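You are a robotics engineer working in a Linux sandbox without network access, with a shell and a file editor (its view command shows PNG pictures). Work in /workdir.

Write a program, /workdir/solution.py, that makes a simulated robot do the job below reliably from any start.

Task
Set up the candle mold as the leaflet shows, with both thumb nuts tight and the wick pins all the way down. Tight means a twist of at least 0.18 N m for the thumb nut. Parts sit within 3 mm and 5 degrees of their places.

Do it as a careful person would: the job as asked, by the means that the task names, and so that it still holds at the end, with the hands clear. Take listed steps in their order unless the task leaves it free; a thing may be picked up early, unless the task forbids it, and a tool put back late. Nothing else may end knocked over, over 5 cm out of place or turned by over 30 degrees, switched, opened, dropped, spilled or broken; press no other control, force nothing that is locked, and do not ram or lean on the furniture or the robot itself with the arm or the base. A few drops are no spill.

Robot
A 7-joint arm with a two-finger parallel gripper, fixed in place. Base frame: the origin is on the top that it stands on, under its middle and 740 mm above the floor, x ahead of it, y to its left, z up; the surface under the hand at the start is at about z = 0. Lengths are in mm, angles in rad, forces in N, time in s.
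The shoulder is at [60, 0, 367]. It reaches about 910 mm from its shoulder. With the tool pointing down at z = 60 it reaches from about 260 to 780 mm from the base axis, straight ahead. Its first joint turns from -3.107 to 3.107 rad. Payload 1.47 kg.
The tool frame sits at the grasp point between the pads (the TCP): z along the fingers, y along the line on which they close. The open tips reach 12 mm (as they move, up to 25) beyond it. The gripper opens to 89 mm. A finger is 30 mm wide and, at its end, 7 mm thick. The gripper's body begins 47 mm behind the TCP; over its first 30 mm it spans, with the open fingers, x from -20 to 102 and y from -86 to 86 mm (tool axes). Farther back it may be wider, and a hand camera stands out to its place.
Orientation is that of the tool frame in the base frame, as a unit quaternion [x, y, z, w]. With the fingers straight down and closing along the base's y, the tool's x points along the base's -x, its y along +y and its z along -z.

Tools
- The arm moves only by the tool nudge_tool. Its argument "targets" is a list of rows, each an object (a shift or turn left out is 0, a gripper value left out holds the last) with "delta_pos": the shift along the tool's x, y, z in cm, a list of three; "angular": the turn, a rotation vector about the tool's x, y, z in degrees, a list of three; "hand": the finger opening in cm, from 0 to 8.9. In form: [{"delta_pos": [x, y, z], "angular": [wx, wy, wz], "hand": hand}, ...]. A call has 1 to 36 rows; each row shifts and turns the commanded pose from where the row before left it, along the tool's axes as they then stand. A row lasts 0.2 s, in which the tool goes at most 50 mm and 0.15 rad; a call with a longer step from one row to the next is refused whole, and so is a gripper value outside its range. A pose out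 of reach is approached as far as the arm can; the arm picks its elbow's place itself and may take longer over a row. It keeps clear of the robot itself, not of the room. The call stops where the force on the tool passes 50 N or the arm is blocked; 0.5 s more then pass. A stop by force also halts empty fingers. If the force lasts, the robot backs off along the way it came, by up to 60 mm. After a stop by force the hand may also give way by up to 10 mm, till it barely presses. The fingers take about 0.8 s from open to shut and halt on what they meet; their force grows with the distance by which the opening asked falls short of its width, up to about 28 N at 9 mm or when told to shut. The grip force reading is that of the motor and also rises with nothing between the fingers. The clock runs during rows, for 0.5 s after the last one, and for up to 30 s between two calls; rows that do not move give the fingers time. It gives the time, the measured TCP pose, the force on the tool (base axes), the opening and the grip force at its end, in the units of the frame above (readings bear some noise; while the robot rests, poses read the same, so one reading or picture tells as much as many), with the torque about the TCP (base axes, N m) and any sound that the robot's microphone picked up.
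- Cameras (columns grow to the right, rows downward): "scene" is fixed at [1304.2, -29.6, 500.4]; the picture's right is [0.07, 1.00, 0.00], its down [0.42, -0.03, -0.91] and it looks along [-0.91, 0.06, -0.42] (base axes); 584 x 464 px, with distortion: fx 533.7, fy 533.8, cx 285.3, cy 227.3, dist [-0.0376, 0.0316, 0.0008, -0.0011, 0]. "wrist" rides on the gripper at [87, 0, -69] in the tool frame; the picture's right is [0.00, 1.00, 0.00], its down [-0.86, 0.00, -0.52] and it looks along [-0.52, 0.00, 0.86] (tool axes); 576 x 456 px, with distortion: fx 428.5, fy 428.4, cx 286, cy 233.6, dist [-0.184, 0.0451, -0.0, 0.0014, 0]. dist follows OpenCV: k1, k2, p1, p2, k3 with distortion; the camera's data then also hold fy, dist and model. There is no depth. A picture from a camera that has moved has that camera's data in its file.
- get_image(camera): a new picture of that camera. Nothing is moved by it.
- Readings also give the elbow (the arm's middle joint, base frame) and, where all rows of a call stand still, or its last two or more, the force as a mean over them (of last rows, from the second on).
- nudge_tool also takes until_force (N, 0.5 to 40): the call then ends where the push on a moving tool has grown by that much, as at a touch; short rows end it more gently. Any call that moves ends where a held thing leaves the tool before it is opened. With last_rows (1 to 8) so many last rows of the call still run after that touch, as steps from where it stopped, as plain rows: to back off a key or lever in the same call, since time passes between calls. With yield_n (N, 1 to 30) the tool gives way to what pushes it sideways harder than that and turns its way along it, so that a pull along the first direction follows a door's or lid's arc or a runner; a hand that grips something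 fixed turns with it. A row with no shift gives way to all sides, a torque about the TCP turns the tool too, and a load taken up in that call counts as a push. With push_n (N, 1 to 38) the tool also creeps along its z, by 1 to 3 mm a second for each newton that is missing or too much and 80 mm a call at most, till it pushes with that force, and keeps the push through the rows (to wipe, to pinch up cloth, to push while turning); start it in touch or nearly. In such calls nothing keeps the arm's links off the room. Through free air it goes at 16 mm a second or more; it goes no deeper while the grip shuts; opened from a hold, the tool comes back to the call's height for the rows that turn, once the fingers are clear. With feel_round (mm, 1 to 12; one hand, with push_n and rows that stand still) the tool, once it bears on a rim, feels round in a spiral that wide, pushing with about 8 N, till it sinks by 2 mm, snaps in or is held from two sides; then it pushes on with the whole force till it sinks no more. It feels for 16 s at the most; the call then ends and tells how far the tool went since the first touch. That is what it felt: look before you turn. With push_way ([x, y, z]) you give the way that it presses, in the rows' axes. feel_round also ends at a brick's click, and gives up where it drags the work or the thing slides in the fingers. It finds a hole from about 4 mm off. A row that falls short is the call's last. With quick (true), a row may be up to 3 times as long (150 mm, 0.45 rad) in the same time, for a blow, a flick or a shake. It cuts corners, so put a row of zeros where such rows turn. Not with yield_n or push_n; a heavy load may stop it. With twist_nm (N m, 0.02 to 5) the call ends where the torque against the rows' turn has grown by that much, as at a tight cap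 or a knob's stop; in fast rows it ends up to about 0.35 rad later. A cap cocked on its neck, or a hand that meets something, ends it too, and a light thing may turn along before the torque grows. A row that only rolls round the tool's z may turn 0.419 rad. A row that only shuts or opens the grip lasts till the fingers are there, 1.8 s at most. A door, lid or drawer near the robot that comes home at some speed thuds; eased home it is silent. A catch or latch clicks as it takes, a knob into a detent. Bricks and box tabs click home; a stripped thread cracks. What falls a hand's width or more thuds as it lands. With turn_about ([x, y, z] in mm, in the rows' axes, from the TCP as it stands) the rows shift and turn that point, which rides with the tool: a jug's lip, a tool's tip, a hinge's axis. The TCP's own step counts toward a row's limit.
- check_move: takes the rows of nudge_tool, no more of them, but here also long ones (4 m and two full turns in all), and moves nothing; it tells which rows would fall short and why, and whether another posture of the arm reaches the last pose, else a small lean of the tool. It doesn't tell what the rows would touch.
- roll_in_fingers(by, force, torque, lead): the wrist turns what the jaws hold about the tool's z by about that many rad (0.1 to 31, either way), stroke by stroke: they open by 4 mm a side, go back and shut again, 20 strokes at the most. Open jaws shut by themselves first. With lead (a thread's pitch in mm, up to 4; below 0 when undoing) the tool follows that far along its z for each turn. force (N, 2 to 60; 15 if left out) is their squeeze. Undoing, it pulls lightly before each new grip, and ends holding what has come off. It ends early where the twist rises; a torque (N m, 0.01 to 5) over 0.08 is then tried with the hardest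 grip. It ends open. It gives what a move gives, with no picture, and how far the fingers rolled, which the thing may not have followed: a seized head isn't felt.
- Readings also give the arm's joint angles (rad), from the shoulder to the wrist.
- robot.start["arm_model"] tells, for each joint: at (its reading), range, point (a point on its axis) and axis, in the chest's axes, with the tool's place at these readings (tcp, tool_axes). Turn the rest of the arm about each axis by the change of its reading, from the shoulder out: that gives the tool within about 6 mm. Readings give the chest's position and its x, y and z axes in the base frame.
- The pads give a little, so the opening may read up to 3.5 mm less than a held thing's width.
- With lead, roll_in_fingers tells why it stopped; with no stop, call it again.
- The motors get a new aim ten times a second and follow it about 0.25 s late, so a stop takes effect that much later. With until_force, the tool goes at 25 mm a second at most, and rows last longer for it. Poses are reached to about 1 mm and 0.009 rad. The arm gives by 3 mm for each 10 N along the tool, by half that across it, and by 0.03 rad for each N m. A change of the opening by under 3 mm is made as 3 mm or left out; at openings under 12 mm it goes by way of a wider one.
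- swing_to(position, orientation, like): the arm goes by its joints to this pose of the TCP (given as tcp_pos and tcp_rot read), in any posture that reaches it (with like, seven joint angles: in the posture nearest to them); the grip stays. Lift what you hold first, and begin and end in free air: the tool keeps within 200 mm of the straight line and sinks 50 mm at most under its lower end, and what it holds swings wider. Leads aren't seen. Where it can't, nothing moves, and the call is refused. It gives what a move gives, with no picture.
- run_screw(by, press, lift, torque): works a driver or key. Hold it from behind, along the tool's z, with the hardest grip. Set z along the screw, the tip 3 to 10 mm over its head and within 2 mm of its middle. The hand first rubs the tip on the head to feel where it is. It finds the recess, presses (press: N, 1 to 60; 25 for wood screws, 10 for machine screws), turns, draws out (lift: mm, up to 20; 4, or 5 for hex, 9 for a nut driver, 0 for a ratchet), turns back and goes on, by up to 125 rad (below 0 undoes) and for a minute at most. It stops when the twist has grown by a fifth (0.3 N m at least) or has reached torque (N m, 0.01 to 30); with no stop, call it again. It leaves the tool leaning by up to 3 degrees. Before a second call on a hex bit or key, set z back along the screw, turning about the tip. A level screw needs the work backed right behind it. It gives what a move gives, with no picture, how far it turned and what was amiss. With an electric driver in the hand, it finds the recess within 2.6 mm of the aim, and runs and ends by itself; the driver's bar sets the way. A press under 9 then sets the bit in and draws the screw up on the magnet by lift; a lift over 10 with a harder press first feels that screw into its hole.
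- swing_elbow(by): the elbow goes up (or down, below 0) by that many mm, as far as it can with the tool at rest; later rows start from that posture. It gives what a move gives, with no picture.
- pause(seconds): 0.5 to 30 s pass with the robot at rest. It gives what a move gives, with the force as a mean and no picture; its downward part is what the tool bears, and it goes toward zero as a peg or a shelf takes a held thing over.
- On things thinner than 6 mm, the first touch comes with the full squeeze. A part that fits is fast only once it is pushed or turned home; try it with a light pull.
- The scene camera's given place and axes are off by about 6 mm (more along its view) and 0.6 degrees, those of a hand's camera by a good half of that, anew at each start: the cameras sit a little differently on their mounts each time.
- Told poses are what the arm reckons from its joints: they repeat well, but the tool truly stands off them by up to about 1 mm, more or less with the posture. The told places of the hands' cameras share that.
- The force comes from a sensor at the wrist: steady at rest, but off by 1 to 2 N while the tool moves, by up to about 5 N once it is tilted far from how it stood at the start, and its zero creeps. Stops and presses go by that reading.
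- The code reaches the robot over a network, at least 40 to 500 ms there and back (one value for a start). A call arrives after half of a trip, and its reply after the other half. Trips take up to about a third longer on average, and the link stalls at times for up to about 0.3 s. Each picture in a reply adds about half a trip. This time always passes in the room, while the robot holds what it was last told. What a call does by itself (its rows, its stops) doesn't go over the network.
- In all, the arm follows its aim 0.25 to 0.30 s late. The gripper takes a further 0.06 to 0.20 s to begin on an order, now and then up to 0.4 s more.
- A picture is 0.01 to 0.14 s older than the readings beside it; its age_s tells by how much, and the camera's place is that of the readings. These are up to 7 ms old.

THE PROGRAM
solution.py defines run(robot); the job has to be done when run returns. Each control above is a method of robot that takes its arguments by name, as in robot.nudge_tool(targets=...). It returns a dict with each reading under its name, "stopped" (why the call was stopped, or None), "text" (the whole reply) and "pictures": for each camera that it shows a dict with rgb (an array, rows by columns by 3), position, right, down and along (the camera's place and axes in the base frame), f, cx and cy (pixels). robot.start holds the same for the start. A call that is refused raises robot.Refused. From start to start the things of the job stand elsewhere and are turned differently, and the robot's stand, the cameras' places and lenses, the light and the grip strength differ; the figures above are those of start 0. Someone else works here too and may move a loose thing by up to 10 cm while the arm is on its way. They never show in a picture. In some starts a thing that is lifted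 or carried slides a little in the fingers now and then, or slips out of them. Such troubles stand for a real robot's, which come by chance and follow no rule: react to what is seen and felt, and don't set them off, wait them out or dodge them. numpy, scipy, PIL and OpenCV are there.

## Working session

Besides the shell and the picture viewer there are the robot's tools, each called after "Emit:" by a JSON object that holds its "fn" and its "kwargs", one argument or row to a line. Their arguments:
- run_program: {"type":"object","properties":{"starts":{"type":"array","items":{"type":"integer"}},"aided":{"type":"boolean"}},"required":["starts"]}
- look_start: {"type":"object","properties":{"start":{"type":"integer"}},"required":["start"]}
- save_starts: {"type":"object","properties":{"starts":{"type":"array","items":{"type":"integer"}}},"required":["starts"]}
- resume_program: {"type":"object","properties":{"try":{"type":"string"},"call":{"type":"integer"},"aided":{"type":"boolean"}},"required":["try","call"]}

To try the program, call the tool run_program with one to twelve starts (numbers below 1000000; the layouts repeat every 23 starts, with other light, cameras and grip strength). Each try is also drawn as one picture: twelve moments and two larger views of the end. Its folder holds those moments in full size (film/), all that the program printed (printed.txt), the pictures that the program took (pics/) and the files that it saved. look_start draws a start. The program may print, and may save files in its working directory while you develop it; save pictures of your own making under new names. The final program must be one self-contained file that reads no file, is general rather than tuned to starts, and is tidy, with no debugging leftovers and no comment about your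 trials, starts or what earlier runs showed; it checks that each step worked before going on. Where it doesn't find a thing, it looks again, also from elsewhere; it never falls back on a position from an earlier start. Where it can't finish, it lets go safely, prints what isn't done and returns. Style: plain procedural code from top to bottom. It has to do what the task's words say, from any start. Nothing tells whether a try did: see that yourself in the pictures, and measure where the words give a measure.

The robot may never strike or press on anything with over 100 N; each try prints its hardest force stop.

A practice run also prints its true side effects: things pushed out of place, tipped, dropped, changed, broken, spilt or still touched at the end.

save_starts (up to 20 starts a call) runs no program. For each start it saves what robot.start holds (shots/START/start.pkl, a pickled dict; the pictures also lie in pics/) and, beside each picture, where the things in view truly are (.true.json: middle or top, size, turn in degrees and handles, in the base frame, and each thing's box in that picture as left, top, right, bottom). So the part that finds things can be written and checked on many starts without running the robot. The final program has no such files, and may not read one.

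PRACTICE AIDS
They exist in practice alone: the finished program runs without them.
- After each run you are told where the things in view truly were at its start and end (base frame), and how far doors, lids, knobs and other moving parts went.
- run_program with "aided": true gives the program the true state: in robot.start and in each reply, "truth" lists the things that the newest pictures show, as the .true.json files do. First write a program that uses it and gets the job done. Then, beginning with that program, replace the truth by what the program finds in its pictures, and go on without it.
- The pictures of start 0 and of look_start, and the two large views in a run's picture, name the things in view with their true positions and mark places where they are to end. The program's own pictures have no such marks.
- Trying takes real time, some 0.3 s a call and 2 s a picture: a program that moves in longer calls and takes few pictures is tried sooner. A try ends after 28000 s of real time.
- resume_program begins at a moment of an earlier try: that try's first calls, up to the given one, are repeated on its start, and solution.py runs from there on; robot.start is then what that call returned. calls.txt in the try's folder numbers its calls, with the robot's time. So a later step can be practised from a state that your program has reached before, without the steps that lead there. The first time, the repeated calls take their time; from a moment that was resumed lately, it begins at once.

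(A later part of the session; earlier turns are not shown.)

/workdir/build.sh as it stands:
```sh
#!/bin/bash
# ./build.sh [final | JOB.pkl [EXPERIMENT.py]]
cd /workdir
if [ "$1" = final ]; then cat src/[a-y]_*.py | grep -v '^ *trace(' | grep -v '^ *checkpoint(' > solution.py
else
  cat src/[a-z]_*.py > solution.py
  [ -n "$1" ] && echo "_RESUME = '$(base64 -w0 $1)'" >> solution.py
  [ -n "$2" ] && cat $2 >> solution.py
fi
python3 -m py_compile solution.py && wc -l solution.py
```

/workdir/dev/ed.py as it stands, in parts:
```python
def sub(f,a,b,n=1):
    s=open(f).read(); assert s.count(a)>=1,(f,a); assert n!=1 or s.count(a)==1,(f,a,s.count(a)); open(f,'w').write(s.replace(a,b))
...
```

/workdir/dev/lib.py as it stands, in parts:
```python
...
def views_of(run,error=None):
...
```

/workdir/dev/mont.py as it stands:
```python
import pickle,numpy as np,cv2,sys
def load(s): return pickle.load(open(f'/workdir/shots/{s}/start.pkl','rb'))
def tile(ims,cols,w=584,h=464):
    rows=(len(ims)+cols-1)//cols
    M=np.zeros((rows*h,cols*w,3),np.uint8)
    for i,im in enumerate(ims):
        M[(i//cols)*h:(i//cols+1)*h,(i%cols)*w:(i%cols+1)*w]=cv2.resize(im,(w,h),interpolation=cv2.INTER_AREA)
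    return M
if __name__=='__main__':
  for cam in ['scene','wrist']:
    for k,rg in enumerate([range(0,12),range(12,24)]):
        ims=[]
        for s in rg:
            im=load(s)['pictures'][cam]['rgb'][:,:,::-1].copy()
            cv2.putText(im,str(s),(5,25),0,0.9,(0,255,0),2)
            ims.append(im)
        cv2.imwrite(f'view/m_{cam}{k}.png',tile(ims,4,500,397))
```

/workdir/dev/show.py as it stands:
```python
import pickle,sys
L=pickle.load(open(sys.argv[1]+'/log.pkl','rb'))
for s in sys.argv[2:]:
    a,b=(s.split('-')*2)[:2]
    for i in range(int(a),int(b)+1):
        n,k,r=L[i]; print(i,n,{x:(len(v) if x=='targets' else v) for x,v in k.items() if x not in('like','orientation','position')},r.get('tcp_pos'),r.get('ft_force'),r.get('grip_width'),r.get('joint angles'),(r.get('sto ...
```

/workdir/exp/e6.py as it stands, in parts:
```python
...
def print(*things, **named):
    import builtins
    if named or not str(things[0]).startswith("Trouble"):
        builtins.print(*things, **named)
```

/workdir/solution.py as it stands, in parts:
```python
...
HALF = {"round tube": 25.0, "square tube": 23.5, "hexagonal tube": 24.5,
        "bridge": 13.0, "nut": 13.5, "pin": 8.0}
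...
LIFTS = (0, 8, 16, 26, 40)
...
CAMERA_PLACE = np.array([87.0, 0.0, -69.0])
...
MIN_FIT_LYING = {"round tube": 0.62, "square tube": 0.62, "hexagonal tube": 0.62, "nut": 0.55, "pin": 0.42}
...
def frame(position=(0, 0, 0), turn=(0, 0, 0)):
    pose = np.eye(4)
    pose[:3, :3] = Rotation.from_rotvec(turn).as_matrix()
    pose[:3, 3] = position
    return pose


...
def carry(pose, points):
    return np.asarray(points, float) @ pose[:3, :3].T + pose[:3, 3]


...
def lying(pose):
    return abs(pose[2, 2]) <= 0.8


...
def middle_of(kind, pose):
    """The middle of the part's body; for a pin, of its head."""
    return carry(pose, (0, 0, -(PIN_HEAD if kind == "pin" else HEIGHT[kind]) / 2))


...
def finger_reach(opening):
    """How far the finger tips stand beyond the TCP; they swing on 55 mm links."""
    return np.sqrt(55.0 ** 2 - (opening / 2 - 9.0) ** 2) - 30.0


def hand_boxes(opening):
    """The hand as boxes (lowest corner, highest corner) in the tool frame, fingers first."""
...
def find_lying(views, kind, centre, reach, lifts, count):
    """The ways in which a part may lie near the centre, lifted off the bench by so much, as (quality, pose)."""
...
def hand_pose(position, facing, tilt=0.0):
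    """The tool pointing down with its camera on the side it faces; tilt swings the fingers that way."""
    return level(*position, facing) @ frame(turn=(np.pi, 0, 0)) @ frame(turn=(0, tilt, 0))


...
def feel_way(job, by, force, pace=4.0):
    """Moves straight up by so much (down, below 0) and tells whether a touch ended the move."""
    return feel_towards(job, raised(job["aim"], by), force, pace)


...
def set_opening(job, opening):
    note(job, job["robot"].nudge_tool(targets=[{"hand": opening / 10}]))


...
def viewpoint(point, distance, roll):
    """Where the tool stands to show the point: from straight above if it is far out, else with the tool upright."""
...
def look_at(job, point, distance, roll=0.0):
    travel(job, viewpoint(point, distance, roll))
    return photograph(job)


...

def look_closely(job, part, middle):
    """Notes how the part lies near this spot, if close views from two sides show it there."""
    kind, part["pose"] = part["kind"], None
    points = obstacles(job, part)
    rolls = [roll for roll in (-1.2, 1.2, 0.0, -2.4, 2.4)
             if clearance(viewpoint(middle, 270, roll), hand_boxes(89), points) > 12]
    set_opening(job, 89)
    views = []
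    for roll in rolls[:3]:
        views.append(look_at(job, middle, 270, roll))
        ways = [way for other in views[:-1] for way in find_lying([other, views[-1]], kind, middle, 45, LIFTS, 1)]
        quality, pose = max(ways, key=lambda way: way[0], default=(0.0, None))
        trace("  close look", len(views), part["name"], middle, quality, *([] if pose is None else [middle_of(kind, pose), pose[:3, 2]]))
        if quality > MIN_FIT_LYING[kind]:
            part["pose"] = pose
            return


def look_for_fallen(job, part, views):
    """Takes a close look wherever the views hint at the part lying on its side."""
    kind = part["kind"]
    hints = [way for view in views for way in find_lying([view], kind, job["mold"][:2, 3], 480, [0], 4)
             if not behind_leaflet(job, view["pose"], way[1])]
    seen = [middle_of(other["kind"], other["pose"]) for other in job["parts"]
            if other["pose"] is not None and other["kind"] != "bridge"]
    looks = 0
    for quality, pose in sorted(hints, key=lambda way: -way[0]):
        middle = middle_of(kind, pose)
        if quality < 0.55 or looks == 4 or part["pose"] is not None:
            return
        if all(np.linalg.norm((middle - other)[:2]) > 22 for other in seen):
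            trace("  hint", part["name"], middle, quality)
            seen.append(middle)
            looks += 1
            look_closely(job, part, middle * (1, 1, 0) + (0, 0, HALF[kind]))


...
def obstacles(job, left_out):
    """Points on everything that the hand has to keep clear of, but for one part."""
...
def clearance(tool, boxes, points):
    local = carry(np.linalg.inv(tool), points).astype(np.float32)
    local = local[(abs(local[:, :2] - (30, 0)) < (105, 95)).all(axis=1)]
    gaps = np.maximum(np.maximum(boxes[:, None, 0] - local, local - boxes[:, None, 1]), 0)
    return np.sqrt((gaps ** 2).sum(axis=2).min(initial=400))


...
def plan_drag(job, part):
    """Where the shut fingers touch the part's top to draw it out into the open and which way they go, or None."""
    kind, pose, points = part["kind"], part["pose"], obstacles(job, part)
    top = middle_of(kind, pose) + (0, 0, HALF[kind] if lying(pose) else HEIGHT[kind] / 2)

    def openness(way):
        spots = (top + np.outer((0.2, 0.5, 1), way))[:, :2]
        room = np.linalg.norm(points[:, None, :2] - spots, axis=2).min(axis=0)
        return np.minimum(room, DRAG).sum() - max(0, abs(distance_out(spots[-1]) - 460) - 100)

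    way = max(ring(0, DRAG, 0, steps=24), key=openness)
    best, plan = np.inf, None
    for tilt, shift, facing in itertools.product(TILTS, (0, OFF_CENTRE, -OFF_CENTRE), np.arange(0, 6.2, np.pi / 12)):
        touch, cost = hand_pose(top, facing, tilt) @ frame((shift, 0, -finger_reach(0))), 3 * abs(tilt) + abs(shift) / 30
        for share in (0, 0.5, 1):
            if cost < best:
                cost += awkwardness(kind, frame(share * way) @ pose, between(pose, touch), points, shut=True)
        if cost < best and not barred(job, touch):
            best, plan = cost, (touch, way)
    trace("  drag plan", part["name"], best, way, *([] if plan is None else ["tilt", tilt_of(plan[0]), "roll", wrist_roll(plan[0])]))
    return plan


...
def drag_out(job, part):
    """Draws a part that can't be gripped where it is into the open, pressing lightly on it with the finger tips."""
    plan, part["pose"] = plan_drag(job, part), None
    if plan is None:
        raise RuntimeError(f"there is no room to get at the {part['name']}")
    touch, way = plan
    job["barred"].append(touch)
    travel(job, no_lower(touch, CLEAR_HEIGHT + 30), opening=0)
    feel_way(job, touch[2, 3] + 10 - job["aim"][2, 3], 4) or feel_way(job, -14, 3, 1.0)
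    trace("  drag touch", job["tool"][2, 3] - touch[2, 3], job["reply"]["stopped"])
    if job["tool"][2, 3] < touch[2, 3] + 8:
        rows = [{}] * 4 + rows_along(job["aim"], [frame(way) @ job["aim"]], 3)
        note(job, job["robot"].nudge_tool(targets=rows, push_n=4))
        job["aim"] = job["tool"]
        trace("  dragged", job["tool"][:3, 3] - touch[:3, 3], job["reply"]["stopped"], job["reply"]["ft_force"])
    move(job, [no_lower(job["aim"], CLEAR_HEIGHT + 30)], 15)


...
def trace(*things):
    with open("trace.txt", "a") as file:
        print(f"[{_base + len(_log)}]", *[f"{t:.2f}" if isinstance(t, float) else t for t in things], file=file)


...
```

```bash
cd /workdir && sed -n 152,222p runs/030_start8/trace.txt | cut -c1-250; python3 dev/show.py runs/030_start8 535-541; ls runs/030_start8; tail -20 runs/030_start8/printed.txt
```

```text
[481] ## fetched first pin 0
[501]   hint first pin [360.47 199.57  -7.24] 0.84
[505]   close look 1 first pin [360.47 199.57   8.  ] 0.00
[508]   close look 2 first pin [360.47 199.57   8.  ] 0.72 [363.68 208.99   9.37] [-0.    1.    0.05]
[515] ## placed first pin block wall [304.92 171.68   0.  ] told [([284.0, 253.0, 59.0], 2), ([282.0, 201.0, 59.0], 3), ([343.0, 174.0, 8.0], 90)]
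[528]   hint first pin [312.15 197.71  -0.42] 0.83
[532]   close look 1 first pin [312.15 197.71   8.  ] 0.00
[535]   close look 2 first pin [312.15 197.71   8.  ] 0.62 [315.07 202.08   7.22] [-0.65  0.74  0.15]
[535]   plan first pin inf
[535]   plan first pin inf
[535]   drag plan first pin 2.08 [55.43 22.96  0.  ] tilt 0.00 roll 0.65
[539]   drag touch 0.02 stopped in row 12: the force on the tool changed by as much as was asked; the commanded pose now lies on the row's line, as far along as the tool got
[540]   dragged [24.73  9.92  0.12] stopped in row 15: the force on the tool passed its limit at 50 N (the readings are from after the stop); the commanded pose is now the measured one [0.0, -0.9, 1.1]
[554]   hint first pin [326.47 207.91  -0.22] 0.88
[558]   close look 1 first pin [326.47 207.91   8.  ] 0.00
[561]   close look 2 first pin [326.47 207.91   8.  ] 0.70 [329.39 212.28   7.8 ] [-0.63  0.77  0.11]
[561]   plan first pin inf
[561]   plan first pin inf
[561]   drag plan first pin 0.86 [55.43 22.96  0.  ] tilt -0.15 roll 0.40
[565]   drag touch 0.21 stopped in row 14: the force on the tool changed by as much as was asked; the commanded pose now lies on the row's line, as far along as the tool got
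[566]   dragged [ 53.51  22.38 -13.19] None [-0.5, -0.5, -0.6]
[581]   hint first pin [341.97 210.26 -13.63] 1.00
[585]   close look 1 first pin [341.97 210.26   8.  ] 0.00
[588]   close look 2 first pin [341.97 210.26   8.  ] 0.60 [347.48 222.08   8.67] [-0.57  0.82  0.06]
[588]   plan first pin inf
[588]   plan first pin 0.72 tilt 0.30 0.24 at [-21.    -0.15 -13.47] rolls -1.52 -0.15
[591]   check every row is in reach
[595]   gripped fallen 15.60 [ 0.49 -1.13 -0.  ] [0.723, 0.469, -0.101, 2.473, 1.086, 0.393, -2.594]
[601]   put down 0.47 tilt 0.25 roll -0.15 at [-32.37 361.54   8.  ] [-0.38  0.92  0.  ] [1.593, 0.51, 0.211, 2.742, 0.133, -0.344, -0.33]
[609]   close look 1 first pin [-27.39 349.53   8.  ] 0.00
[612]   close look 2 first pin [-27.39 349.53   8.  ] 0.71 [-30.04 351.71   8.73] [-0.4   0.92 -0.01]
[612]   plan first pin 2.85 tilt -0.55 1.03 at [-21.58  -2.77  -9.46] rolls -0.16 -1.57
[615]   check every row is in reach
[619]   gripped fallen 15.60 [-0.26  0.62 -1.15] [1.784, 0.677, 0.072, 2.056, -0.133, 0.963, -0.017]
[621] ## fetched first pin 1
[642]   hint first pin [330.24 611.67  -2.23] 0.89
[646]   close look 1 first pin [330.24 611.67   8.  ] 0.00
[649]   close look 2 first pin [330.24 611.67   8.  ] 0.75 [330.28 614.64   8.64] [ 0.17 -0.99 -0.01]
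[656] ## placed first pin plate wall [284.31 520.72   0.  ] told [([284.0, 253.0, 59.0], 2), ([282.0, 201.0, 59.0], 3), ([294.0, 654.0, 8.0], 90)]
[669]   hint first pin [292.15 613.7    7.04] 0.74
[673]   close look 1 first pin [292.15 613.7    8.  ] 0.00
[676]   close look 2 first pin [292.15 613.7    8.  ] 0.59 [292.97 614.15   7.78] [ 0.   -1.   -0.02]
[676]   plan first pin inf
[676]   plan first pin inf
[676]   drag plan first pin 2.97 [ 47.6  -36.53   0.  ] tilt 0.00 roll 1.20
[680]   drag touch -0.43 stopped in row 13: the force on the tool changed by as much as was asked; the commanded pose now lies on the row's line, as far along as the tool got
[681]   dragged [ 46.93 -33.95 -15.73] None [-2.6, -0.1, 3.7]
[695]   hint first pin [303.23 600.74   4.49] 0.90
[699]   close look 1 first pin [303.23 600.74   8.  ] 0.00
[702]   close look 2 first pin [303.23 600.74   8.  ] 0.72 [303.27 602.71   8.06] [-0.03 -1.   -0.01]
[702]   plan first pin inf
[702]   plan first pin inf
[702]   drag plan first pin 0.69 [ 36.53 -47.6    0.  ] tilt 0.00 roll 0.91
[706]   drag touch -0.62 stopped in row 13: the force on the tool changed by as much as was asked; the commanded pose now lies on the row's line, as far along as the tool got
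[707]   dragged [ 35.24 -46.84 -16.02] None [-2.3, 0.6, 2.7]
[721]   hint first pin [316.74 601.5    1.65] 0.97
[725]   close look 1 first pin [316.74 601.5    8.  ] 0.00
[728]   close look 2 first pin [316.74 601.5    8.  ] 0.69 [317.24 604.34   9.55] [-0.15 -0.99  0.07]
[728]   plan first pin inf
[728]   plan first pin 3.13 tilt 0.30 0.37 at [-24.02   0.01 -84.53] rolls -0.23 -0.50
[731]   check every row is in reach
[735]   gripped fallen 3.90 [0.45 1.54 0.38] [1.143, 1.173, 0.058, 1.189, 0.044, 0.492, -0.297]
[741]   put down -3.59 tilt 0.37 roll -0.50 at [372.35 487.22   8.  ] [-0. -1.  0.] [0.932, 0.944, 0.148, 1.674, 0.358, 0.23, -0.909]
[748]   close look 1 first pin [372.35 500.22   8.  ] 0.00
[751]   close look 2 first pin [372.35 500.22   8.  ] 0.69 [373.57 499.4    9.45] [ 0.01 -1.    0.07]
[751]   plan first pin 3.30 tilt -0.55 0.95 at [-20.6    0.03  -6.61] rolls 2.56 1.52
[754]   check every row is in reach
[758]   gripped fallen 15.60 [-0.22  1.56  1.86] [0.44, 0.92, 0.597, 2.018, 0.586, -0.117, 1.696]
[760] ## fetched first pin 2
[760] !! there is no room to put the first pin down
535 swing_to {} [323.7, 201.7, 166.0] [-0.4, -0.5, -0.7] 88.9 [0.621, -0.138, 0.033, 2.73, 0.009, 0.552, 0.644]  
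536 nudge_tool {'targets': 4} [324.0, 201.8, 166.0] [-0.5, -0.7, -0.2] 0.0 [0.621, -0.138, 0.033, 2.73, 0.01, 0.552, 0.644]  
537 nudge_tool {'targets': 30, 'until_force': 4} [324.4, 202.0, 49.1] [-0.3, -0.4, 0.0] 0.0 [0.628, 0.323, 0.016, 2.709, -0.035, 0.112, 0.677]  
538 nudge_tool {'targets': 14, 'until_force': 3} [324.3, 202.0, 39.5] [-0.4, -0.1, -0.1] 0.0 [0.632, 0.363, 0.012, 2.7, -0.037, 0.08, 0.679] stopped in row 12: the force on the tool changed by as much  
539 nudge_tool {'targets': 24, 'push_n': 4} [348.8, 212.0, 39.6] [0.0, -0.9, 1.1] 0.0 [0.609, 0.4, 0.014, 2.615, -0.037, 0.131, 0.66] stopped in row 15: the force on the tool passed its limit at 
540 nudge_tool {'targets': 9} [347.8, 211.9, 165.6] [-0.5, -0.4, -0.4] 0.0 [0.586, -0.059, 0.047, 2.646, 0.007, 0.557, 0.628]  
541 nudge_tool {'targets': 1} [348.1, 212.0, 165.5] [-0.2, -0.5, -0.3] 88.9 [0.586, -0.058, 0.047, 2.644, 0.007, 0.557, 0.628]  
cal.pkl
calls.txt
film
film.png
job_102.pkl
job_125.pkl
job_29.pkl
job_51.pkl
job_77.pkl
job_99.pkl
log.pkl
pics
printed.txt
solution.py
trace.txt
The mold is set up.
cpu 165 calls 764 pictures 141
```

```bash
cd /workdir && sed -n 136,186p runs/030_start0/trace.txt | cut -c1-250; echo; sed -n 180,220p runs/030_start21/trace.txt | cut -c1-250; cat dev/lib.py
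```

```text
[440] ## fetched first pin 0
[459]   hint first pin [546.11 -10.32  -5.35] 0.97
[463]   close look 1 first pin [546.11 -10.32   8.  ] 0.00
[466]   close look 2 first pin [546.11 -10.32   8.  ] 0.72 [547.97 -11.54   8.81] [ 0.99  0.17 -0.01]
[473] ## placed first pin plate wall [549.7   50.09   0.  ] told [([509.0, 43.0, 8.0], 90), ([749.0, 134.0, 59.0], 3), ([802.0, 134.0, 59.0], 1)]
[486]   hint first pin [547.12  42.79   1.93] 0.88
[490]   close look 1 first pin [547.12  42.79   8.  ] 0.00
[493]   close look 2 first pin [547.12  42.79   8.  ] 0.45 [544.92  48.81  -4.68] [ 0.87  0.23 -0.43]
[493]   plan first pin inf
[493]   plan first pin inf
[493]   drag plan first pin inf [  7.83 -59.49   0.  ]
[493] !! there is no room to get at the first pin
[507]   hint first pin [545.41  35.21  -8.18] 0.92
[511]   close look 1 first pin [545.41  35.21   8.  ] 0.00
[514]   close look 2 first pin [545.41  35.21   8.  ] 0.47 [545.31  48.61  -3.55] [ 0.97  0.11 -0.2 ]
[514]   plan first pin inf
[514]   plan first pin inf
[514]   drag plan first pin inf [  7.83 -59.49   0.  ]
[514] !! there is no room to get at the first pin
[528]   hint first pin [543.65  32.24 -17.02] 0.93
[532]   close look 1 first pin [543.65  32.24   8.  ] 0.00
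[535]   close look 2 first pin [543.65  32.24   8.  ] 0.46 [553.88  33.1   22.89] [ 1.    0.   -0.01]
[535]   plan first pin inf
[535]   plan first pin inf
[535]   drag plan first pin 0.59 [ -7.83 -59.49   0.  ] tilt 0.00 roll 1.38
[539]   drag touch -4.25 None
[540]   dragged [ -5.98 -59.3  -30.85] None [0.4, 0.9, 3.1]
[554]   hint first pin [546.07  44.21  -4.63] 0.90
[558]   close look 1 first pin [546.07  44.21   8.  ] 0.00
[561]   close look 2 first pin [546.07  44.21   8.  ] 0.43 [555.26  30.46  27.32] [ 1.   -0.01 -0.02]
[561]   plan first pin inf
[561]   plan first pin inf
[561]   drag plan first pin 0.47 [  7.83 -59.49   0.  ] tilt 0.00 roll 1.11
[565]   drag touch -5.48 None
[566]   dragged [  8.94 -59.66 -27.08] None [0.3, -0.3, 0.9]
[580]   hint first pin [543.04  31.55 -19.5 ] 0.93
[584]   close look 1 first pin [543.04  31.55   8.  ] 0.00
[587]   close look 2 first pin [543.04  31.55   8.  ] 0.45 [545.39  49.12  -4.12] [ 0.97  0.12 -0.21]
[587]   plan first pin inf
[587]   plan first pin inf
[587]   drag plan first pin inf [  7.83 -59.49   0.  ]
[587] !! there is no room to get at the first pin
[601]   hint first pin [544.69  33.88 -12.96] 0.92
[605]   close look 1 first pin [544.69  33.88   8.  ] 0.00
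[608]   close look 2 first pin [544.69  33.88   8.  ] 0.47 [544.64  50.45  -6.71] [ 0.96  0.13 -0.23]
[608]   plan first pin inf
[608]   plan first pin inf
[608]   drag plan first pin inf [  7.83 -59.49   0.  ]
[608] !! there is no room to get at the first pin
[609] ## FAILED first pin 1

[680] ## no shove
[681] ## placed first pin block wall [734.84 305.29   0.  ] told [([867.0, 346.0, 8.0], 90), ([699.0, 284.0, 59.0], 3), ([752.0, 284.0, 59.0], 1)]
[694]   hint first pin [832.63 351.66  -4.82] 0.97
[698]   close look 1 first pin [832.63 351.66   8.  ] 0.00
[701]   close look 2 first pin [832.63 351.66   8.  ] 0.55 [821.78 356.5   13.18] [-0.29 -0.42 -0.86]
[701]   plan first pin inf
[701]   plan first pin inf
[701]   drag plan first pin 5.26 [-59.49   7.83   0.  ] tilt 0.54 roll 0.18
[705]   drag touch -3.56 None
[706]   dragged [-37.68  12.92 -41.36] None [0.3, 0.3, -0.3]
[720]   hint first pin [833.52 351.76  -5.98] 0.97
[724]   close look 1 first pin [833.52 351.76   8.  ] 0.00
[727]   close look 2 first pin [833.52 351.76   8.  ] 0.48 [823.41 354.41  13.53] [-0.52 -0.21 -0.83]
[727]   plan first pin inf
[727]   plan first pin inf
[727]   drag plan first pin inf [-59.49   7.83   0.  ]
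[727] !! there is no room to get at the first pin
[741]   hint first pin [832.88 351.61  -5.25] 0.96
[745]   close look 1 first pin [832.88 351.61   8.  ] 0.00
[748]   close look 2 first pin [832.88 351.61   8.  ] 0.49 [823.33 353.88  13.98] [-0.52 -0.1  -0.85]
[748]   plan first pin inf
[748]   plan first pin inf
[748]   drag plan first pin inf [-59.49   7.83   0.  ]
[748] !! there is no room to get at the first pin
[762]   hint first pin [833.7  352.06  -6.72] 0.96
[766]   close look 1 first pin [833.7  352.06   8.  ] 0.00
[769]   close look 2 first pin [833.7  352.06   8.  ] 0.33 [826.05 352.51   8.  ] [-0.99  0.11 -0.01]
[772]   close look 3 first pin [833.7  352.06   8.  ] 0.80 [826.04 350.94   9.09] [-0.98  0.12  0.17]
[772]   plan first pin inf
[772]   plan first pin inf
[772]   drag plan first pin inf [-55.43  22.96   0.  ]
[772] !! there is no room to get at the first pin
[786]   hint first pin [833.26 351.53  -5.87] 0.97
[790]   close look 1 first pin [833.26 351.53   8.  ] 0.00
[793]   close look 2 first pin [833.26 351.53   8.  ] 0.55 [821.75 356.95  12.77] [-0.28 -0.54 -0.79]
[793]   plan first pin inf
[793]   plan first pin inf
[793]   drag plan first pin inf [-59.49   7.83   0.  ]
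[793] !! there is no room to get at the first pin
[794] ## FAILED first pin 2
import glob,json,pickle,sys,time,os
import numpy as np, cv2
np.set_printoptions(suppress=True,precision=2,linewidth=200)
exec(''.join(open(f).read() for f in sorted(glob.glob('/workdir/src/[a-y]_*.py'))))
trace=print; checkpoint=lambda *a:None
def loadpic(f):
    j=json.load(open(f[:-4]+'.json')); j['rgb']=cv2.imread(f)[:,:,::-1].copy(); return j
def start(s): return pickle.load(open(f'/workdir/shots/{s}/start.pkl','rb'))
NAMES={'round mold tube':'round tube','square mold tube':'square tube','hexagonal mold tube':'hexagonal tube','wick bridge':'bridge','wick pin':'pin','thumb nut':'nut'}
def truth(s): return [(NAMES[t['name']],np.array(t['centre']),t['yaw']) for t in json.load(open(f'/workdir/shots/{s%23}/pics/000_scene.true.json'))['things'] if t['name'] in NAMES]
def overlay(view,kind,pose,k=2,reach=2):
    im=cv2.resize(np.clip(view['image'],0,255).astype(np.uint8)[...,::-1],None,fx=k,fy=k,interpolation=cv2.INTER_CUBIC)
    e=find_edges(view,kind,pose,reach); m=misfit(view,pose,e)
    for p,f,r in zip(project(view,carry(pose,e[0])),e[3],m):
        cv2.circle(im,(int((p[0]+.5)*k*4-2),int((p[1]+.5)*k*4-2)),4,(0,255,0) if f and abs(r)<.9 else (255,0,255),-1,cv2.LINE_AA,2)
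    return im
def views_of(run,error=None):
    L=pickle.load(open(run+'/log.pkl','rb')); fs=sorted(glob.glob(run+'/pics/*_wrist.png'))[1:]
    if error is None: error=pickle.load(open(run+'/cal.pkl','rb'))[1]
    out=[]; last=None; k=0
    for i,(n,a,r) in enumerate(L):
        if 'tcp_pos' in r: last=r
        if n=='get_image' and a['camera']=='wrist':
            p=dict(r['pictures']['wrist']); p['rgb']=cv2.imread(fs[k])[:,:,::-1].copy(); v=make_view(p); v['file']=fs[k]; k+=1
            v['pose']=v['told']@error; v['tool']=frame(last['tcp_pos'],Rotation.from_quat(last['tcp_rot']).as_rotvec()); v['fingers']=hand_boxes(last['grip_width'])[:8]; v['call']=i; v['truth']=r.get('truth'); v['opening']=last['grip_width']
            out.append(v)
    return out
def crop(view,kind,pose,half=32,k=5,marks=True):
    c=project(view,pose[:3,3]); im=overlay(view,kind,pose,k) if marks else cv2.resize(np.clip(view['image'],0,255).astype(np.uint8)[...,::-1],None,fx=k,fy=k,interpolation=cv2.INTER_CUBIC)
    return cv2.getRectSubPix(im,(2*half*k,2*half*k),(float(c[0]*k),float(c[1]*k)))
sys.path.insert(0,'/workdir/dev')
from mont import tile
```

```bash
cd /workdir && cat > /tmp/v1.py <<'E'
exec(open('/workdir/dev/lib.py').read())
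L=pickle.load(open('runs/030_start8/log.pkl','rb'))
print(L[539][2]['text'])
V=views_of('runs/030_start8')
ims=[cv2.imread(v['file']) for v in V if 528<=v['call']<=562 and v['call'] in (531,534,557,560)]
print([v['call'] for v in V if 500<v['call']<570])
V0=views_of('runs/030_start0')
print([v['call'] for v in V0 if 470<v['call']<540])
ims+=[cv2.imread(v['file']) for v in V0 if v['call'] in (489,492)]
cv2.imwrite('view/a.png',np.vstack([np.hstack(ims[:3]),np.hstack(ims[3:6])]))
E
python3 /tmp/v1.py
```

```text
time_s: 1040.3
tcp_pos: [348.8, 212.0, 39.6]
tcp_rot: [1.0, 0.0, -0.002, 0.0]
ft_force: [0.0, -0.9, 1.1]
ft_torque: [0.06, 0.0, 0.0]
grip_width: 0.0
gripper_force: 23.3
joint angles: [0.609, 0.4, 0.014, 2.615, -0.037, 0.131, 0.66]
elbow: [193.0, 93.9, 617.0]
joints allow a turn about the tool's z of: [3.316, -4.538]
chest position: [-0.0, -0.0, 366.8]
chest axes: [[1.0, 0.0, 0.0], [0.0, 1.0, 0.0], [0.0, 0.0, 1.0]]
stops so far: 1, the hardest at 50 N
stopped in row 15: the force on the tool passed its limit at 50 N (the readings are from after the stop); the commanded pose is now the measured one
[504, 507, 514, 518, 521, 524, 527, 531, 534, 544, 547, 550, 553, 557, 560]
[472, 476, 479, 482, 485, 489, 492, 497, 500, 503, 506, 510, 513, 518, 521, 524, 527, 531, 534]
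```

View /workdir/view/a.png

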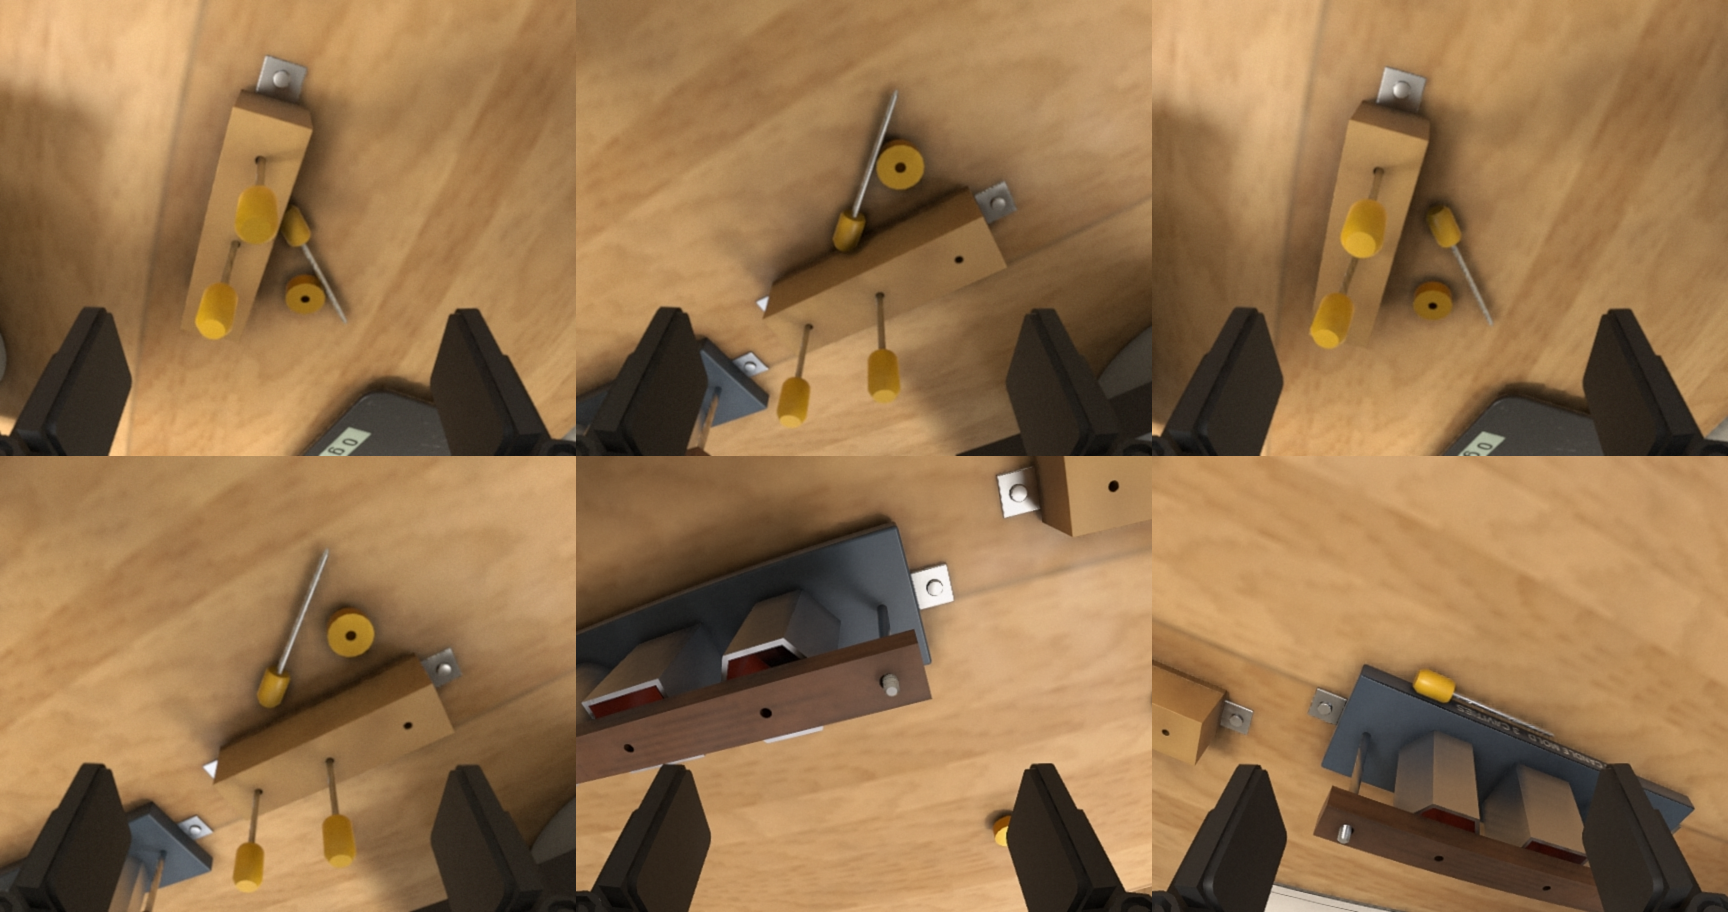

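```bash
cd /workdir && sed -n 97,184p runs/030_start3/trace.txt | cut -c1-200; cat dev/ed.py
```

```text
[307] ## placed first nut plate wall [252.15 458.24   0.  ] told [([215.0, 267.0, 8.0], 0), ([238.0, 484.0, 8.0], 180)]
[320]   hint first nut [238.97 484.29   9.04] 0.58
[324]   close look 1 first nut [238.97 484.29  13.5 ] 0.00
[327]   close look 2 first nut [238.97 484.29  13.5 ] 0.39 [228.08 492.17  27.32] [ 0.84 -0.   -0.54]
[330]   close look 3 first nut [238.97 484.29  13.5 ] 0.42 [239.94 483.1   11.82] [-0.35  0.94 -0.03]
[330]   hint first nut [364.84 128.67  20.46] 0.56
[335]   close look 1 first nut [364.84 128.67  13.5 ] 0.00
[338]   close look 2 first nut [364.84 128.67  13.5 ] 0.33 [323.19  93.61  16.4 ] [ 0.99 -0.08 -0.08]
[341]   close look 3 first nut [364.84 128.67  13.5 ] 0.31 [316.92  93.7   12.88] [ 0.47 -0.88  0.01]
[359]   found first nut [239.77 483.94] -19.21
[359]   plan first nut inf
[359]   plan first nut 2.27 tilt -0.00 0.00 at [ 9.    0.   12.32] rolls -1.84 0.11
[362]   check every row is in reach
[369]   seen [0.6  0.22 0.  ] [-0. -0. -0.]
[374]   gripped 24.80 moved [ -0.07   1.1  -14.79] fit 0.74
[377] !! a swing was stopped: the held thing left the tool; the commanded pose is now the measured one
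[392]   hint first nut [367.96  50.91  13.06] 0.69
[396]   close look 1 first nut [367.96  50.91  13.5 ] 0.00
[399]   close look 2 first nut [367.96  50.91  13.5 ] 0.27 [322.66  78.46  52.88] [ 0.91 -0.42 -0.08]
[402]   close look 3 first nut [367.96  50.91  13.5 ] 0.20 [321.42  75.05  54.18] [-0.9   0.43  0.08]
[402]   hint first nut [364.28 128.69  20.09] 0.55
[406]   close look 1 first nut [364.28 128.69  13.5 ] 0.00
[409]   close look 2 first nut [364.28 128.69  13.5 ] 0.41 [318.56 172.86  38.43] [0.69 0.72 0.01]
[412]   close look 3 first nut [364.28 128.69  13.5 ] 0.29 [316.62 160.27   8.03] [0.35 0.64 0.69]
[430]   hint first nut [345.99 176.18   6.63] 0.55
[434]   close look 1 first nut [345.99 176.18  13.5 ] 0.00
[437]   close look 2 first nut [345.99 176.18  13.5 ] 0.36 [338.68 154.05  27.07] [ 0.9  -0.   -0.44]
[440]   close look 3 first nut [345.99 176.18  13.5 ] 0.39 [338.83 154.7   28.63] [ 0.88  0.   -0.47]
[452]   hint first nut [268.39 160.62  20.56] 0.56
[456]   close look 1 first nut [268.39 160.62  13.5 ] 0.00
[460]   close look 2 first nut [268.39 160.62  13.5 ] 0.48 [307.35 179.02  34.52] [ 0.93 -0.    0.37]
[464]   close look 3 first nut [268.39 160.62  13.5 ] 0.48 [312.41 183.74  21.63] [0.93 0.   0.38]
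[476]   hint first nut [449.05 148.15  14.55] 0.66
[480]   close look 1 first nut [449.05 148.15  13.5 ] 0.00
[483]   close look 2 first nut [449.05 148.15  13.5 ] 0.00
[486]   close look 3 first nut [449.05 148.15  13.5 ] 0.00
[486]   hint first nut [435.43  19.73  14.41] 0.65
[490]   close look 1 first nut [435.43  19.73  13.5 ] 0.00
[493]   close look 2 first nut [435.43  19.73  13.5 ] 0.00
[496]   close look 3 first nut [435.43  19.73  13.5 ] 0.00
[496]   hint first nut [424.01  90.77  25.81] 0.64
[500]   close look 1 first nut [424.01  90.77  13.5 ] 0.00
[503]   close look 2 first nut [424.01  90.77  13.5 ] 0.00
[506]   close look 3 first nut [424.01  90.77  13.5 ] 0.00
[506]   hint first nut [335.47  68.47  18.68] 0.55
[510]   close look 1 first nut [335.47  68.47  13.5 ] 0.00
[513]   close look 2 first nut [335.47  68.47  13.5 ] 0.33 [317.49 117.06  15.45] [ 0.89  0.45 -0.01]
[516]   close look 3 first nut [335.47  68.47  13.5 ] 0.31 [286.73  93.45  40.2 ] [ 0.11 -0.99 -0.04]
[516] !! the first nut was not found
[530]   hint first nut [288.92  95.39  13.29] 0.60
[534]   close look 1 first nut [288.92  95.39  13.5 ] 0.00
[537]   close look 2 first nut [288.92  95.39  13.5 ] 0.41 [305.43 147.17  14.87] [ 1.   -0.01  0.05]
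[541]   close look 3 first nut [288.92  95.39  13.5 ] 0.31 [307.06  79.16  43.65] [ 0.92 -0.   -0.39]
[541]   hint first nut [294.58 159.84  14.85] 0.58
[546]   close look 1 first nut [294.58 159.84  13.5 ] 0.00
[549]   close look 2 first nut [294.58 159.84  13.5 ] 0.36 [308.33 176.69  42.63] [ 0.98 -0.    0.2 ]
[553]   close look 3 first nut [294.58 159.84  13.5 ] 0.41 [300.59 113.31  28.21] [ 0.98 -0.01  0.22]
[595]   hint first nut [435.26  20.95  18.17] 0.67
[599]   close look 1 first nut [435.26  20.95  13.5 ] 0.00
[602]   close look 2 first nut [435.26  20.95  13.5 ] 0.00
[605]   close look 3 first nut [435.26  20.95  13.5 ] 0.00
[605]   hint first nut [434.03 150.91  19.36] 0.63
[609]   close look 1 first nut [434.03 150.91  13.5 ] 0.00
[612]   close look 2 first nut [434.03 150.91  13.5 ] 0.00
[615]   close look 3 first nut [434.03 150.91  13.5 ] 0.00
[615] !! the first nut was not found
[659]   hint first nut [319.2  112.44   1.18] 0.55
[663]   close look 1 first nut [319.2  112.44  13.5 ] 0.00
[666]   close look 2 first nut [319.2  112.44  13.5 ] 0.36 [346.76  88.08  15.01] [-0.1   0.61  0.78]
[670]   close look 3 first nut [319.2  112.44  13.5 ] 0.36 [294.73 143.89  30.93] [ 0.23 -0.97 -0.03]
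[682]   hint first nut [453.03  77.62  11.76] 0.74
[686]   close look 1 first nut [453.03  77.62  13.5 ] 0.00
[689]   close look 2 first nut [453.03  77.62  13.5 ] 0.00
[692]   close look 3 first nut [453.03  77.62  13.5 ] 0.00
[692]   hint first nut [336.57   4.49  18.13] 0.62
[696]   close look 1 first nut [336.57   4.49  13.5 ] 0.00
[699]   close look 2 first nut [336.57   4.49  13.5 ] 0.00
[703]   close look 3 first nut [336.57   4.49  13.5 ] 0.00
[703]   hint first nut [335.81  66.7   17.12] 0.61
[707]   close look 1 first nut [335.81  66.7   13.5 ] 0.00
[710]   close look 2 first nut [335.81  66.7   13.5 ] 0.30 [322.24  47.09  19.72] [ 0.93 -0.35  0.06]
[713]   close look 3 first nut [335.81  66.7   13.5 ] 0.35 [299.54 101.07  50.2 ] [ 0.87 -0.01 -0.49]
[713]   hint first nut [430.34  87.04  20.96] 0.60
[717]   close look 1 first nut [430.34  87.04  13.5 ] 0.00
[720]   close look 2 first nut [430.34  87.04  13.5 ] 0.00
[723]   close look 3 first nut [430.34  87.04  13.5 ] 0.00
[723] !! the first nut was not found
[724] ## FAILED first nut 3
def sub(f,a,b,n=1):
    s=open(f).read(); assert s.count(a)>=1,(f,a); assert n!=1 or s.count(a)==1,(f,a,s.count(a)); open(f,'w').write(s.replace(a,b))
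A,B,C,D,E,Y=['/workdir/src/'+x+'.py' for x in 'a_head b_vision c_motion d_world e_steps y_run'.split()]
```

```bash
cd /workdir && cat > /tmp/p1.py <<'E'
exec(open('/workdir/dev/ed.py').read())
s=open(D).read()
a=s.index('def look_closely'); b=s.index('def look_for_fallen')
s=s[:a]+'''def hidden(point, tool, points):
    """Whether any of the points stands in the hand camera's line of sight."""
    sight = carry(tool, CAMERA_PLACE) - point
    higher = points[points[:, 2] > point[2] + 12] - point
    return np.linalg.norm(np.cross(higher, sight), axis=1).min() < 12 * np.linalg.norm(sight)


def look_closely(job, part, middle):
    """Notes how the part lies near this spot, if close views from two sides show it there."""
    kind, part["pose"] = part["kind"], None
    points = obstacles(job, part)
    tools = {roll: viewpoint(middle, 270, roll) for roll in (-1.2, 1.2, 0.0, -2.4, 2.4)}
    rolls = [roll for roll, tool in tools.items() if clearance(tool, hand_boxes(89), points) > 12]
    set_opening(job, 89)
    views, best = [], MIN_FIT_LYING[kind]
    for roll in sorted(rolls, key=lambda roll: hidden(middle, tools[roll], points))[:3]:
        views.append(look_at(job, middle, 270, roll))
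        ways = [way for other in views[:-1] for way in find_lying([other, views[-1]], kind, middle, 45, LIFTS, 1)]
        for quality, pose in ways:
            if quality > best and lying(pose) and middle_of(kind, pose)[2] > HALF[kind] - 6:
                best, part["pose"] = quality, pose
        trace("  close look", len(views), roll, part["name"], middle, best, *([] if part["pose"] is None else [middle_of(kind, part["pose"]), part["pose"][:3, 2]]))
        if best > MIN_FIT_LYING[kind] + 0.14:
            return


'''+s[b:]
open(D,'w').write(s)
sub(D,'''        touch, cost = hand_pose(top, facing, tilt) @ frame((shift, 0, -finger_reach(0))), 3 * abs(tilt) + abs(shift) / 30
''','''        touch = hand_pose(top, facing, tilt) @ frame((shift, 0, -finger_reach(0)))
        cost = 3 * abs(tilt) + abs(shift) / 30
''')
sub(E,'''    feel_way(job, touch[2, 3] + 10 - job["aim"][2, 3], 4) or feel_way(job, -14, 3, 1.0)
    trace("  drag touch", job["tool"][2, 3] - touch[2, 3], job["reply"]["stopped"])
    if job["tool"][2, 3] < touch[2, 3] + 8:
''','''    touched = feel_way(job, touch[2, 3] + 10 - job["aim"][2, 3], 4) or feel_way(job, -15, 3, 1.0)
    trace("  drag touch", job["tool"][2, 3] - touch[2, 3], job["reply"]["stopped"])
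    if touched and job["tool"][2, 3] < touch[2, 3] + 8:
''')
E
python3 /tmp/p1.py; ./build.sh final; awk 'length>120{print FILENAME": "FNR": "length}' solution.py; python3 -m pyflakes solution.py 2>&1 | head; grep -h "close look [23]" runs/02[6-9]_*/trace.txt runs/030*/trace.txt | awk '{print $5,$6, $0}' | grep -v "nut\|pin" | cut -c1-170 | head -30
```

```text
1705 solution.py
python3.13: No module named pyflakes
round tube [64]   close look 2 round tube [109.63 342.22  25.  ] 0.89 [111.12 342.1   25.91] [-0.53  0.85 -0.  ]
square tube [86]   close look 2 square tube [202.85 362.18  23.5 ] 0.88 [203.57 362.07  24.13] [-0.21  0.98  0.01]
square tube [109]   close look 2 square tube [172.41 525.83  23.5 ] 0.75 [172.2  527.85  24.71] [-0.71  0.71  0.01]
hexagonal tube [164]   close look 2 hexagonal tube [320.91 543.75  24.5 ] 0.84 [319.34 543.41  32.58] [ 0.95  0.16 -0.28]
hexagonal tube [187]   close look 2 hexagonal tube [123.62 525.43  24.5 ] 0.89 [123.67 527.29  25.13] [-0.  1. -0.]
```

```bash
cd /workdir && grep -h "close look [23]" runs/0*/trace.txt | grep "nut\|pin" | python3 -c "
import sys,re
rows=[]
for l in sys.stdin:
    m=re.search(r'close look (\d) \w+ (nut|pin) \[.*?\] ([0-9.]+) \[(.*?)\] \[(.*?)\]',l)
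    if not m: continue
    q=float(m[3]); mid=[float(x) for x in m[4].split()]; ax=[float(x) for x in m[5].split()]
    if q>(0.55 if m[2]=='nut' else 0.42): rows.append((m[2],q,mid[2],ax[2]))
for k in ('nut','pin'):
    print(k,[(q,round(z),a) for kk,q,z,a in sorted(rows) if kk==k])
"
```

```text
nut [(0.66, 28, 0.64), (0.71, 13, 0.04), (0.71, 13, 0.03), (0.72, 13, -0.01), (0.72, 13, 0.03), (0.73, 13, -0.0), (0.73, 13, 0.04), (0.74, 13, 0.05), (0.74, 13, 0.03), (0.76, 13, -0.01), (0.78, 13, -0.0), (0.79, 15, 0.02), (0.8, 13, 0.01), (0.81, 13, -0.0), (0.82, 12, -0.01), (0.82, 13, -0.01), (0.82, 13, -0.02), (0.83, 13, -0.0), (0.83, 13, 0.0), (0.86, 13, 0.0), (0.86, 14, -0.59), (0.87, 12, 0.51), (0.87, 13, 0.0), (0.88, 13, 0.0), (0.88, 13, -0.0), (0.94, 12, 0.71)]
pin [(0.43, -7, -0.37), (0.43, 27, -0.02), (0.44, -8, -0.06), (0.45, -5, -0.43), (0.45, -4, -0.21), (0.46, -5, -0.23), (0.46, 23, -0.01), (0.47, -7, -0.23), (0.47, -4, -0.2), (0.48, 14, -0.83), (0.49, 14, -0.85), (0.54, 10, -0.44), (0.55, 13, -0.79), (0.55, 13, -0.86), (0.58, 9, -0.0), (0.59, 5, 0.0), (0.59, 8, -0.02), (0.6, 7, -0.01), (0.6, 9, 0.06), (0.6, 10, -0.01), (0.61, 8, -0.0), (0.62, 7, 0.15), (0.62, 8, 0.0), (0.62, 8, 0.04), (0.62, 9, 0.01), (0.63, 8, -0.02), (0.65, 9, 0.04), (0.66, 8, -0.03), (0.67, 8, 0.04), (0.67, 8, 0.03), (0.67, 9, -0.01), (0.67, 9, 0.06), (0.68, 8, -0.02), (0.68, 8, -0.01), (0.68, 9, -0.01), (0.68, 9, 0.01), (0.68, 9, 0.02), (0.68, 9, 0.06), (0.68, 10, 0.06), (0.68, 10, 0.0), (0.69, 8, -0.03), (0.69, 9, 0.0), (0.69, 9, -0.01), (0.69, 9, 0.07), (0.69, 10, 0.07), (0.7, 8, 0.11), (0.7, 8, 0.05), (0.7, 9, 0.0), (0.7, 10, 0.05), (0.71, 8, -0.02), (0.71, 9, -0.01), (0.72, 8, -0.01), (0.72, 8, -0.01), (0.72, 9, -0.01), (0.72, 9, 0.05), (0.73, 9, -0.01), (0.74, 8, -0.02), (0.74, 9, -0.0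), (0.74, 10, 0.07), (0.75, 8, 0.04), (0.75, 9, -0.01), (0.75, 9, -0.0), (0.75, 9, -0.01), (0.76, 8, -0.01), (0.76, 9, -0.01), (0.76, 10, -0.01), (0.79, 4, 0.29), (0.79, 9, -0.01), (0.79, 10, 0.07), (0.8, 9, 0.17), (0.8, 9, 0.05), (0.84, 8, 0.05)]
```

```bash
cd /workdir && python3 - <<'E'
exec(open('/workdir/dev/ed.py').read())
sub(D,'if quality > best and lying(pose) and middle_of(kind, pose)[2] > HALF[kind] - 6:','if quality > best and middle_of(kind, pose)[2] > HALF[kind] - 6:')
E
cat > /tmp/t35.py <<'E'
exec(open('/workdir/dev/lib.py').read())
import glob
f=sorted(glob.glob('runs/030_start0/job_*.pkl'),key=lambda f:int(f.split('_')[-1][:-4]))[-1]
job=pickle.load(open(f,'rb'))[2]
part=job['parts'][6]; pts=obstacles(job,part); m=np.array([547.,43,8])
for r in (-1.2,1.2,0,-2.4,2.4):
    t=viewpoint(m,270,r); print(r,clearance(t,hand_boxes(89),pts),hidden(m,t,pts))
E
python3 /tmp/t35.py; ./build.sh; rm -rf /tmp/src_031; cp -r src /tmp/src_031; df -h /workdir | tail -1
```

```text
-1.2 20.0 True
1.2 20.0 False
0 20.0 False
-2.4 20.0 True
2.4 20.0 False
1811 solution.py
/dev/vda        252G  5.3G   76G   7% /
```

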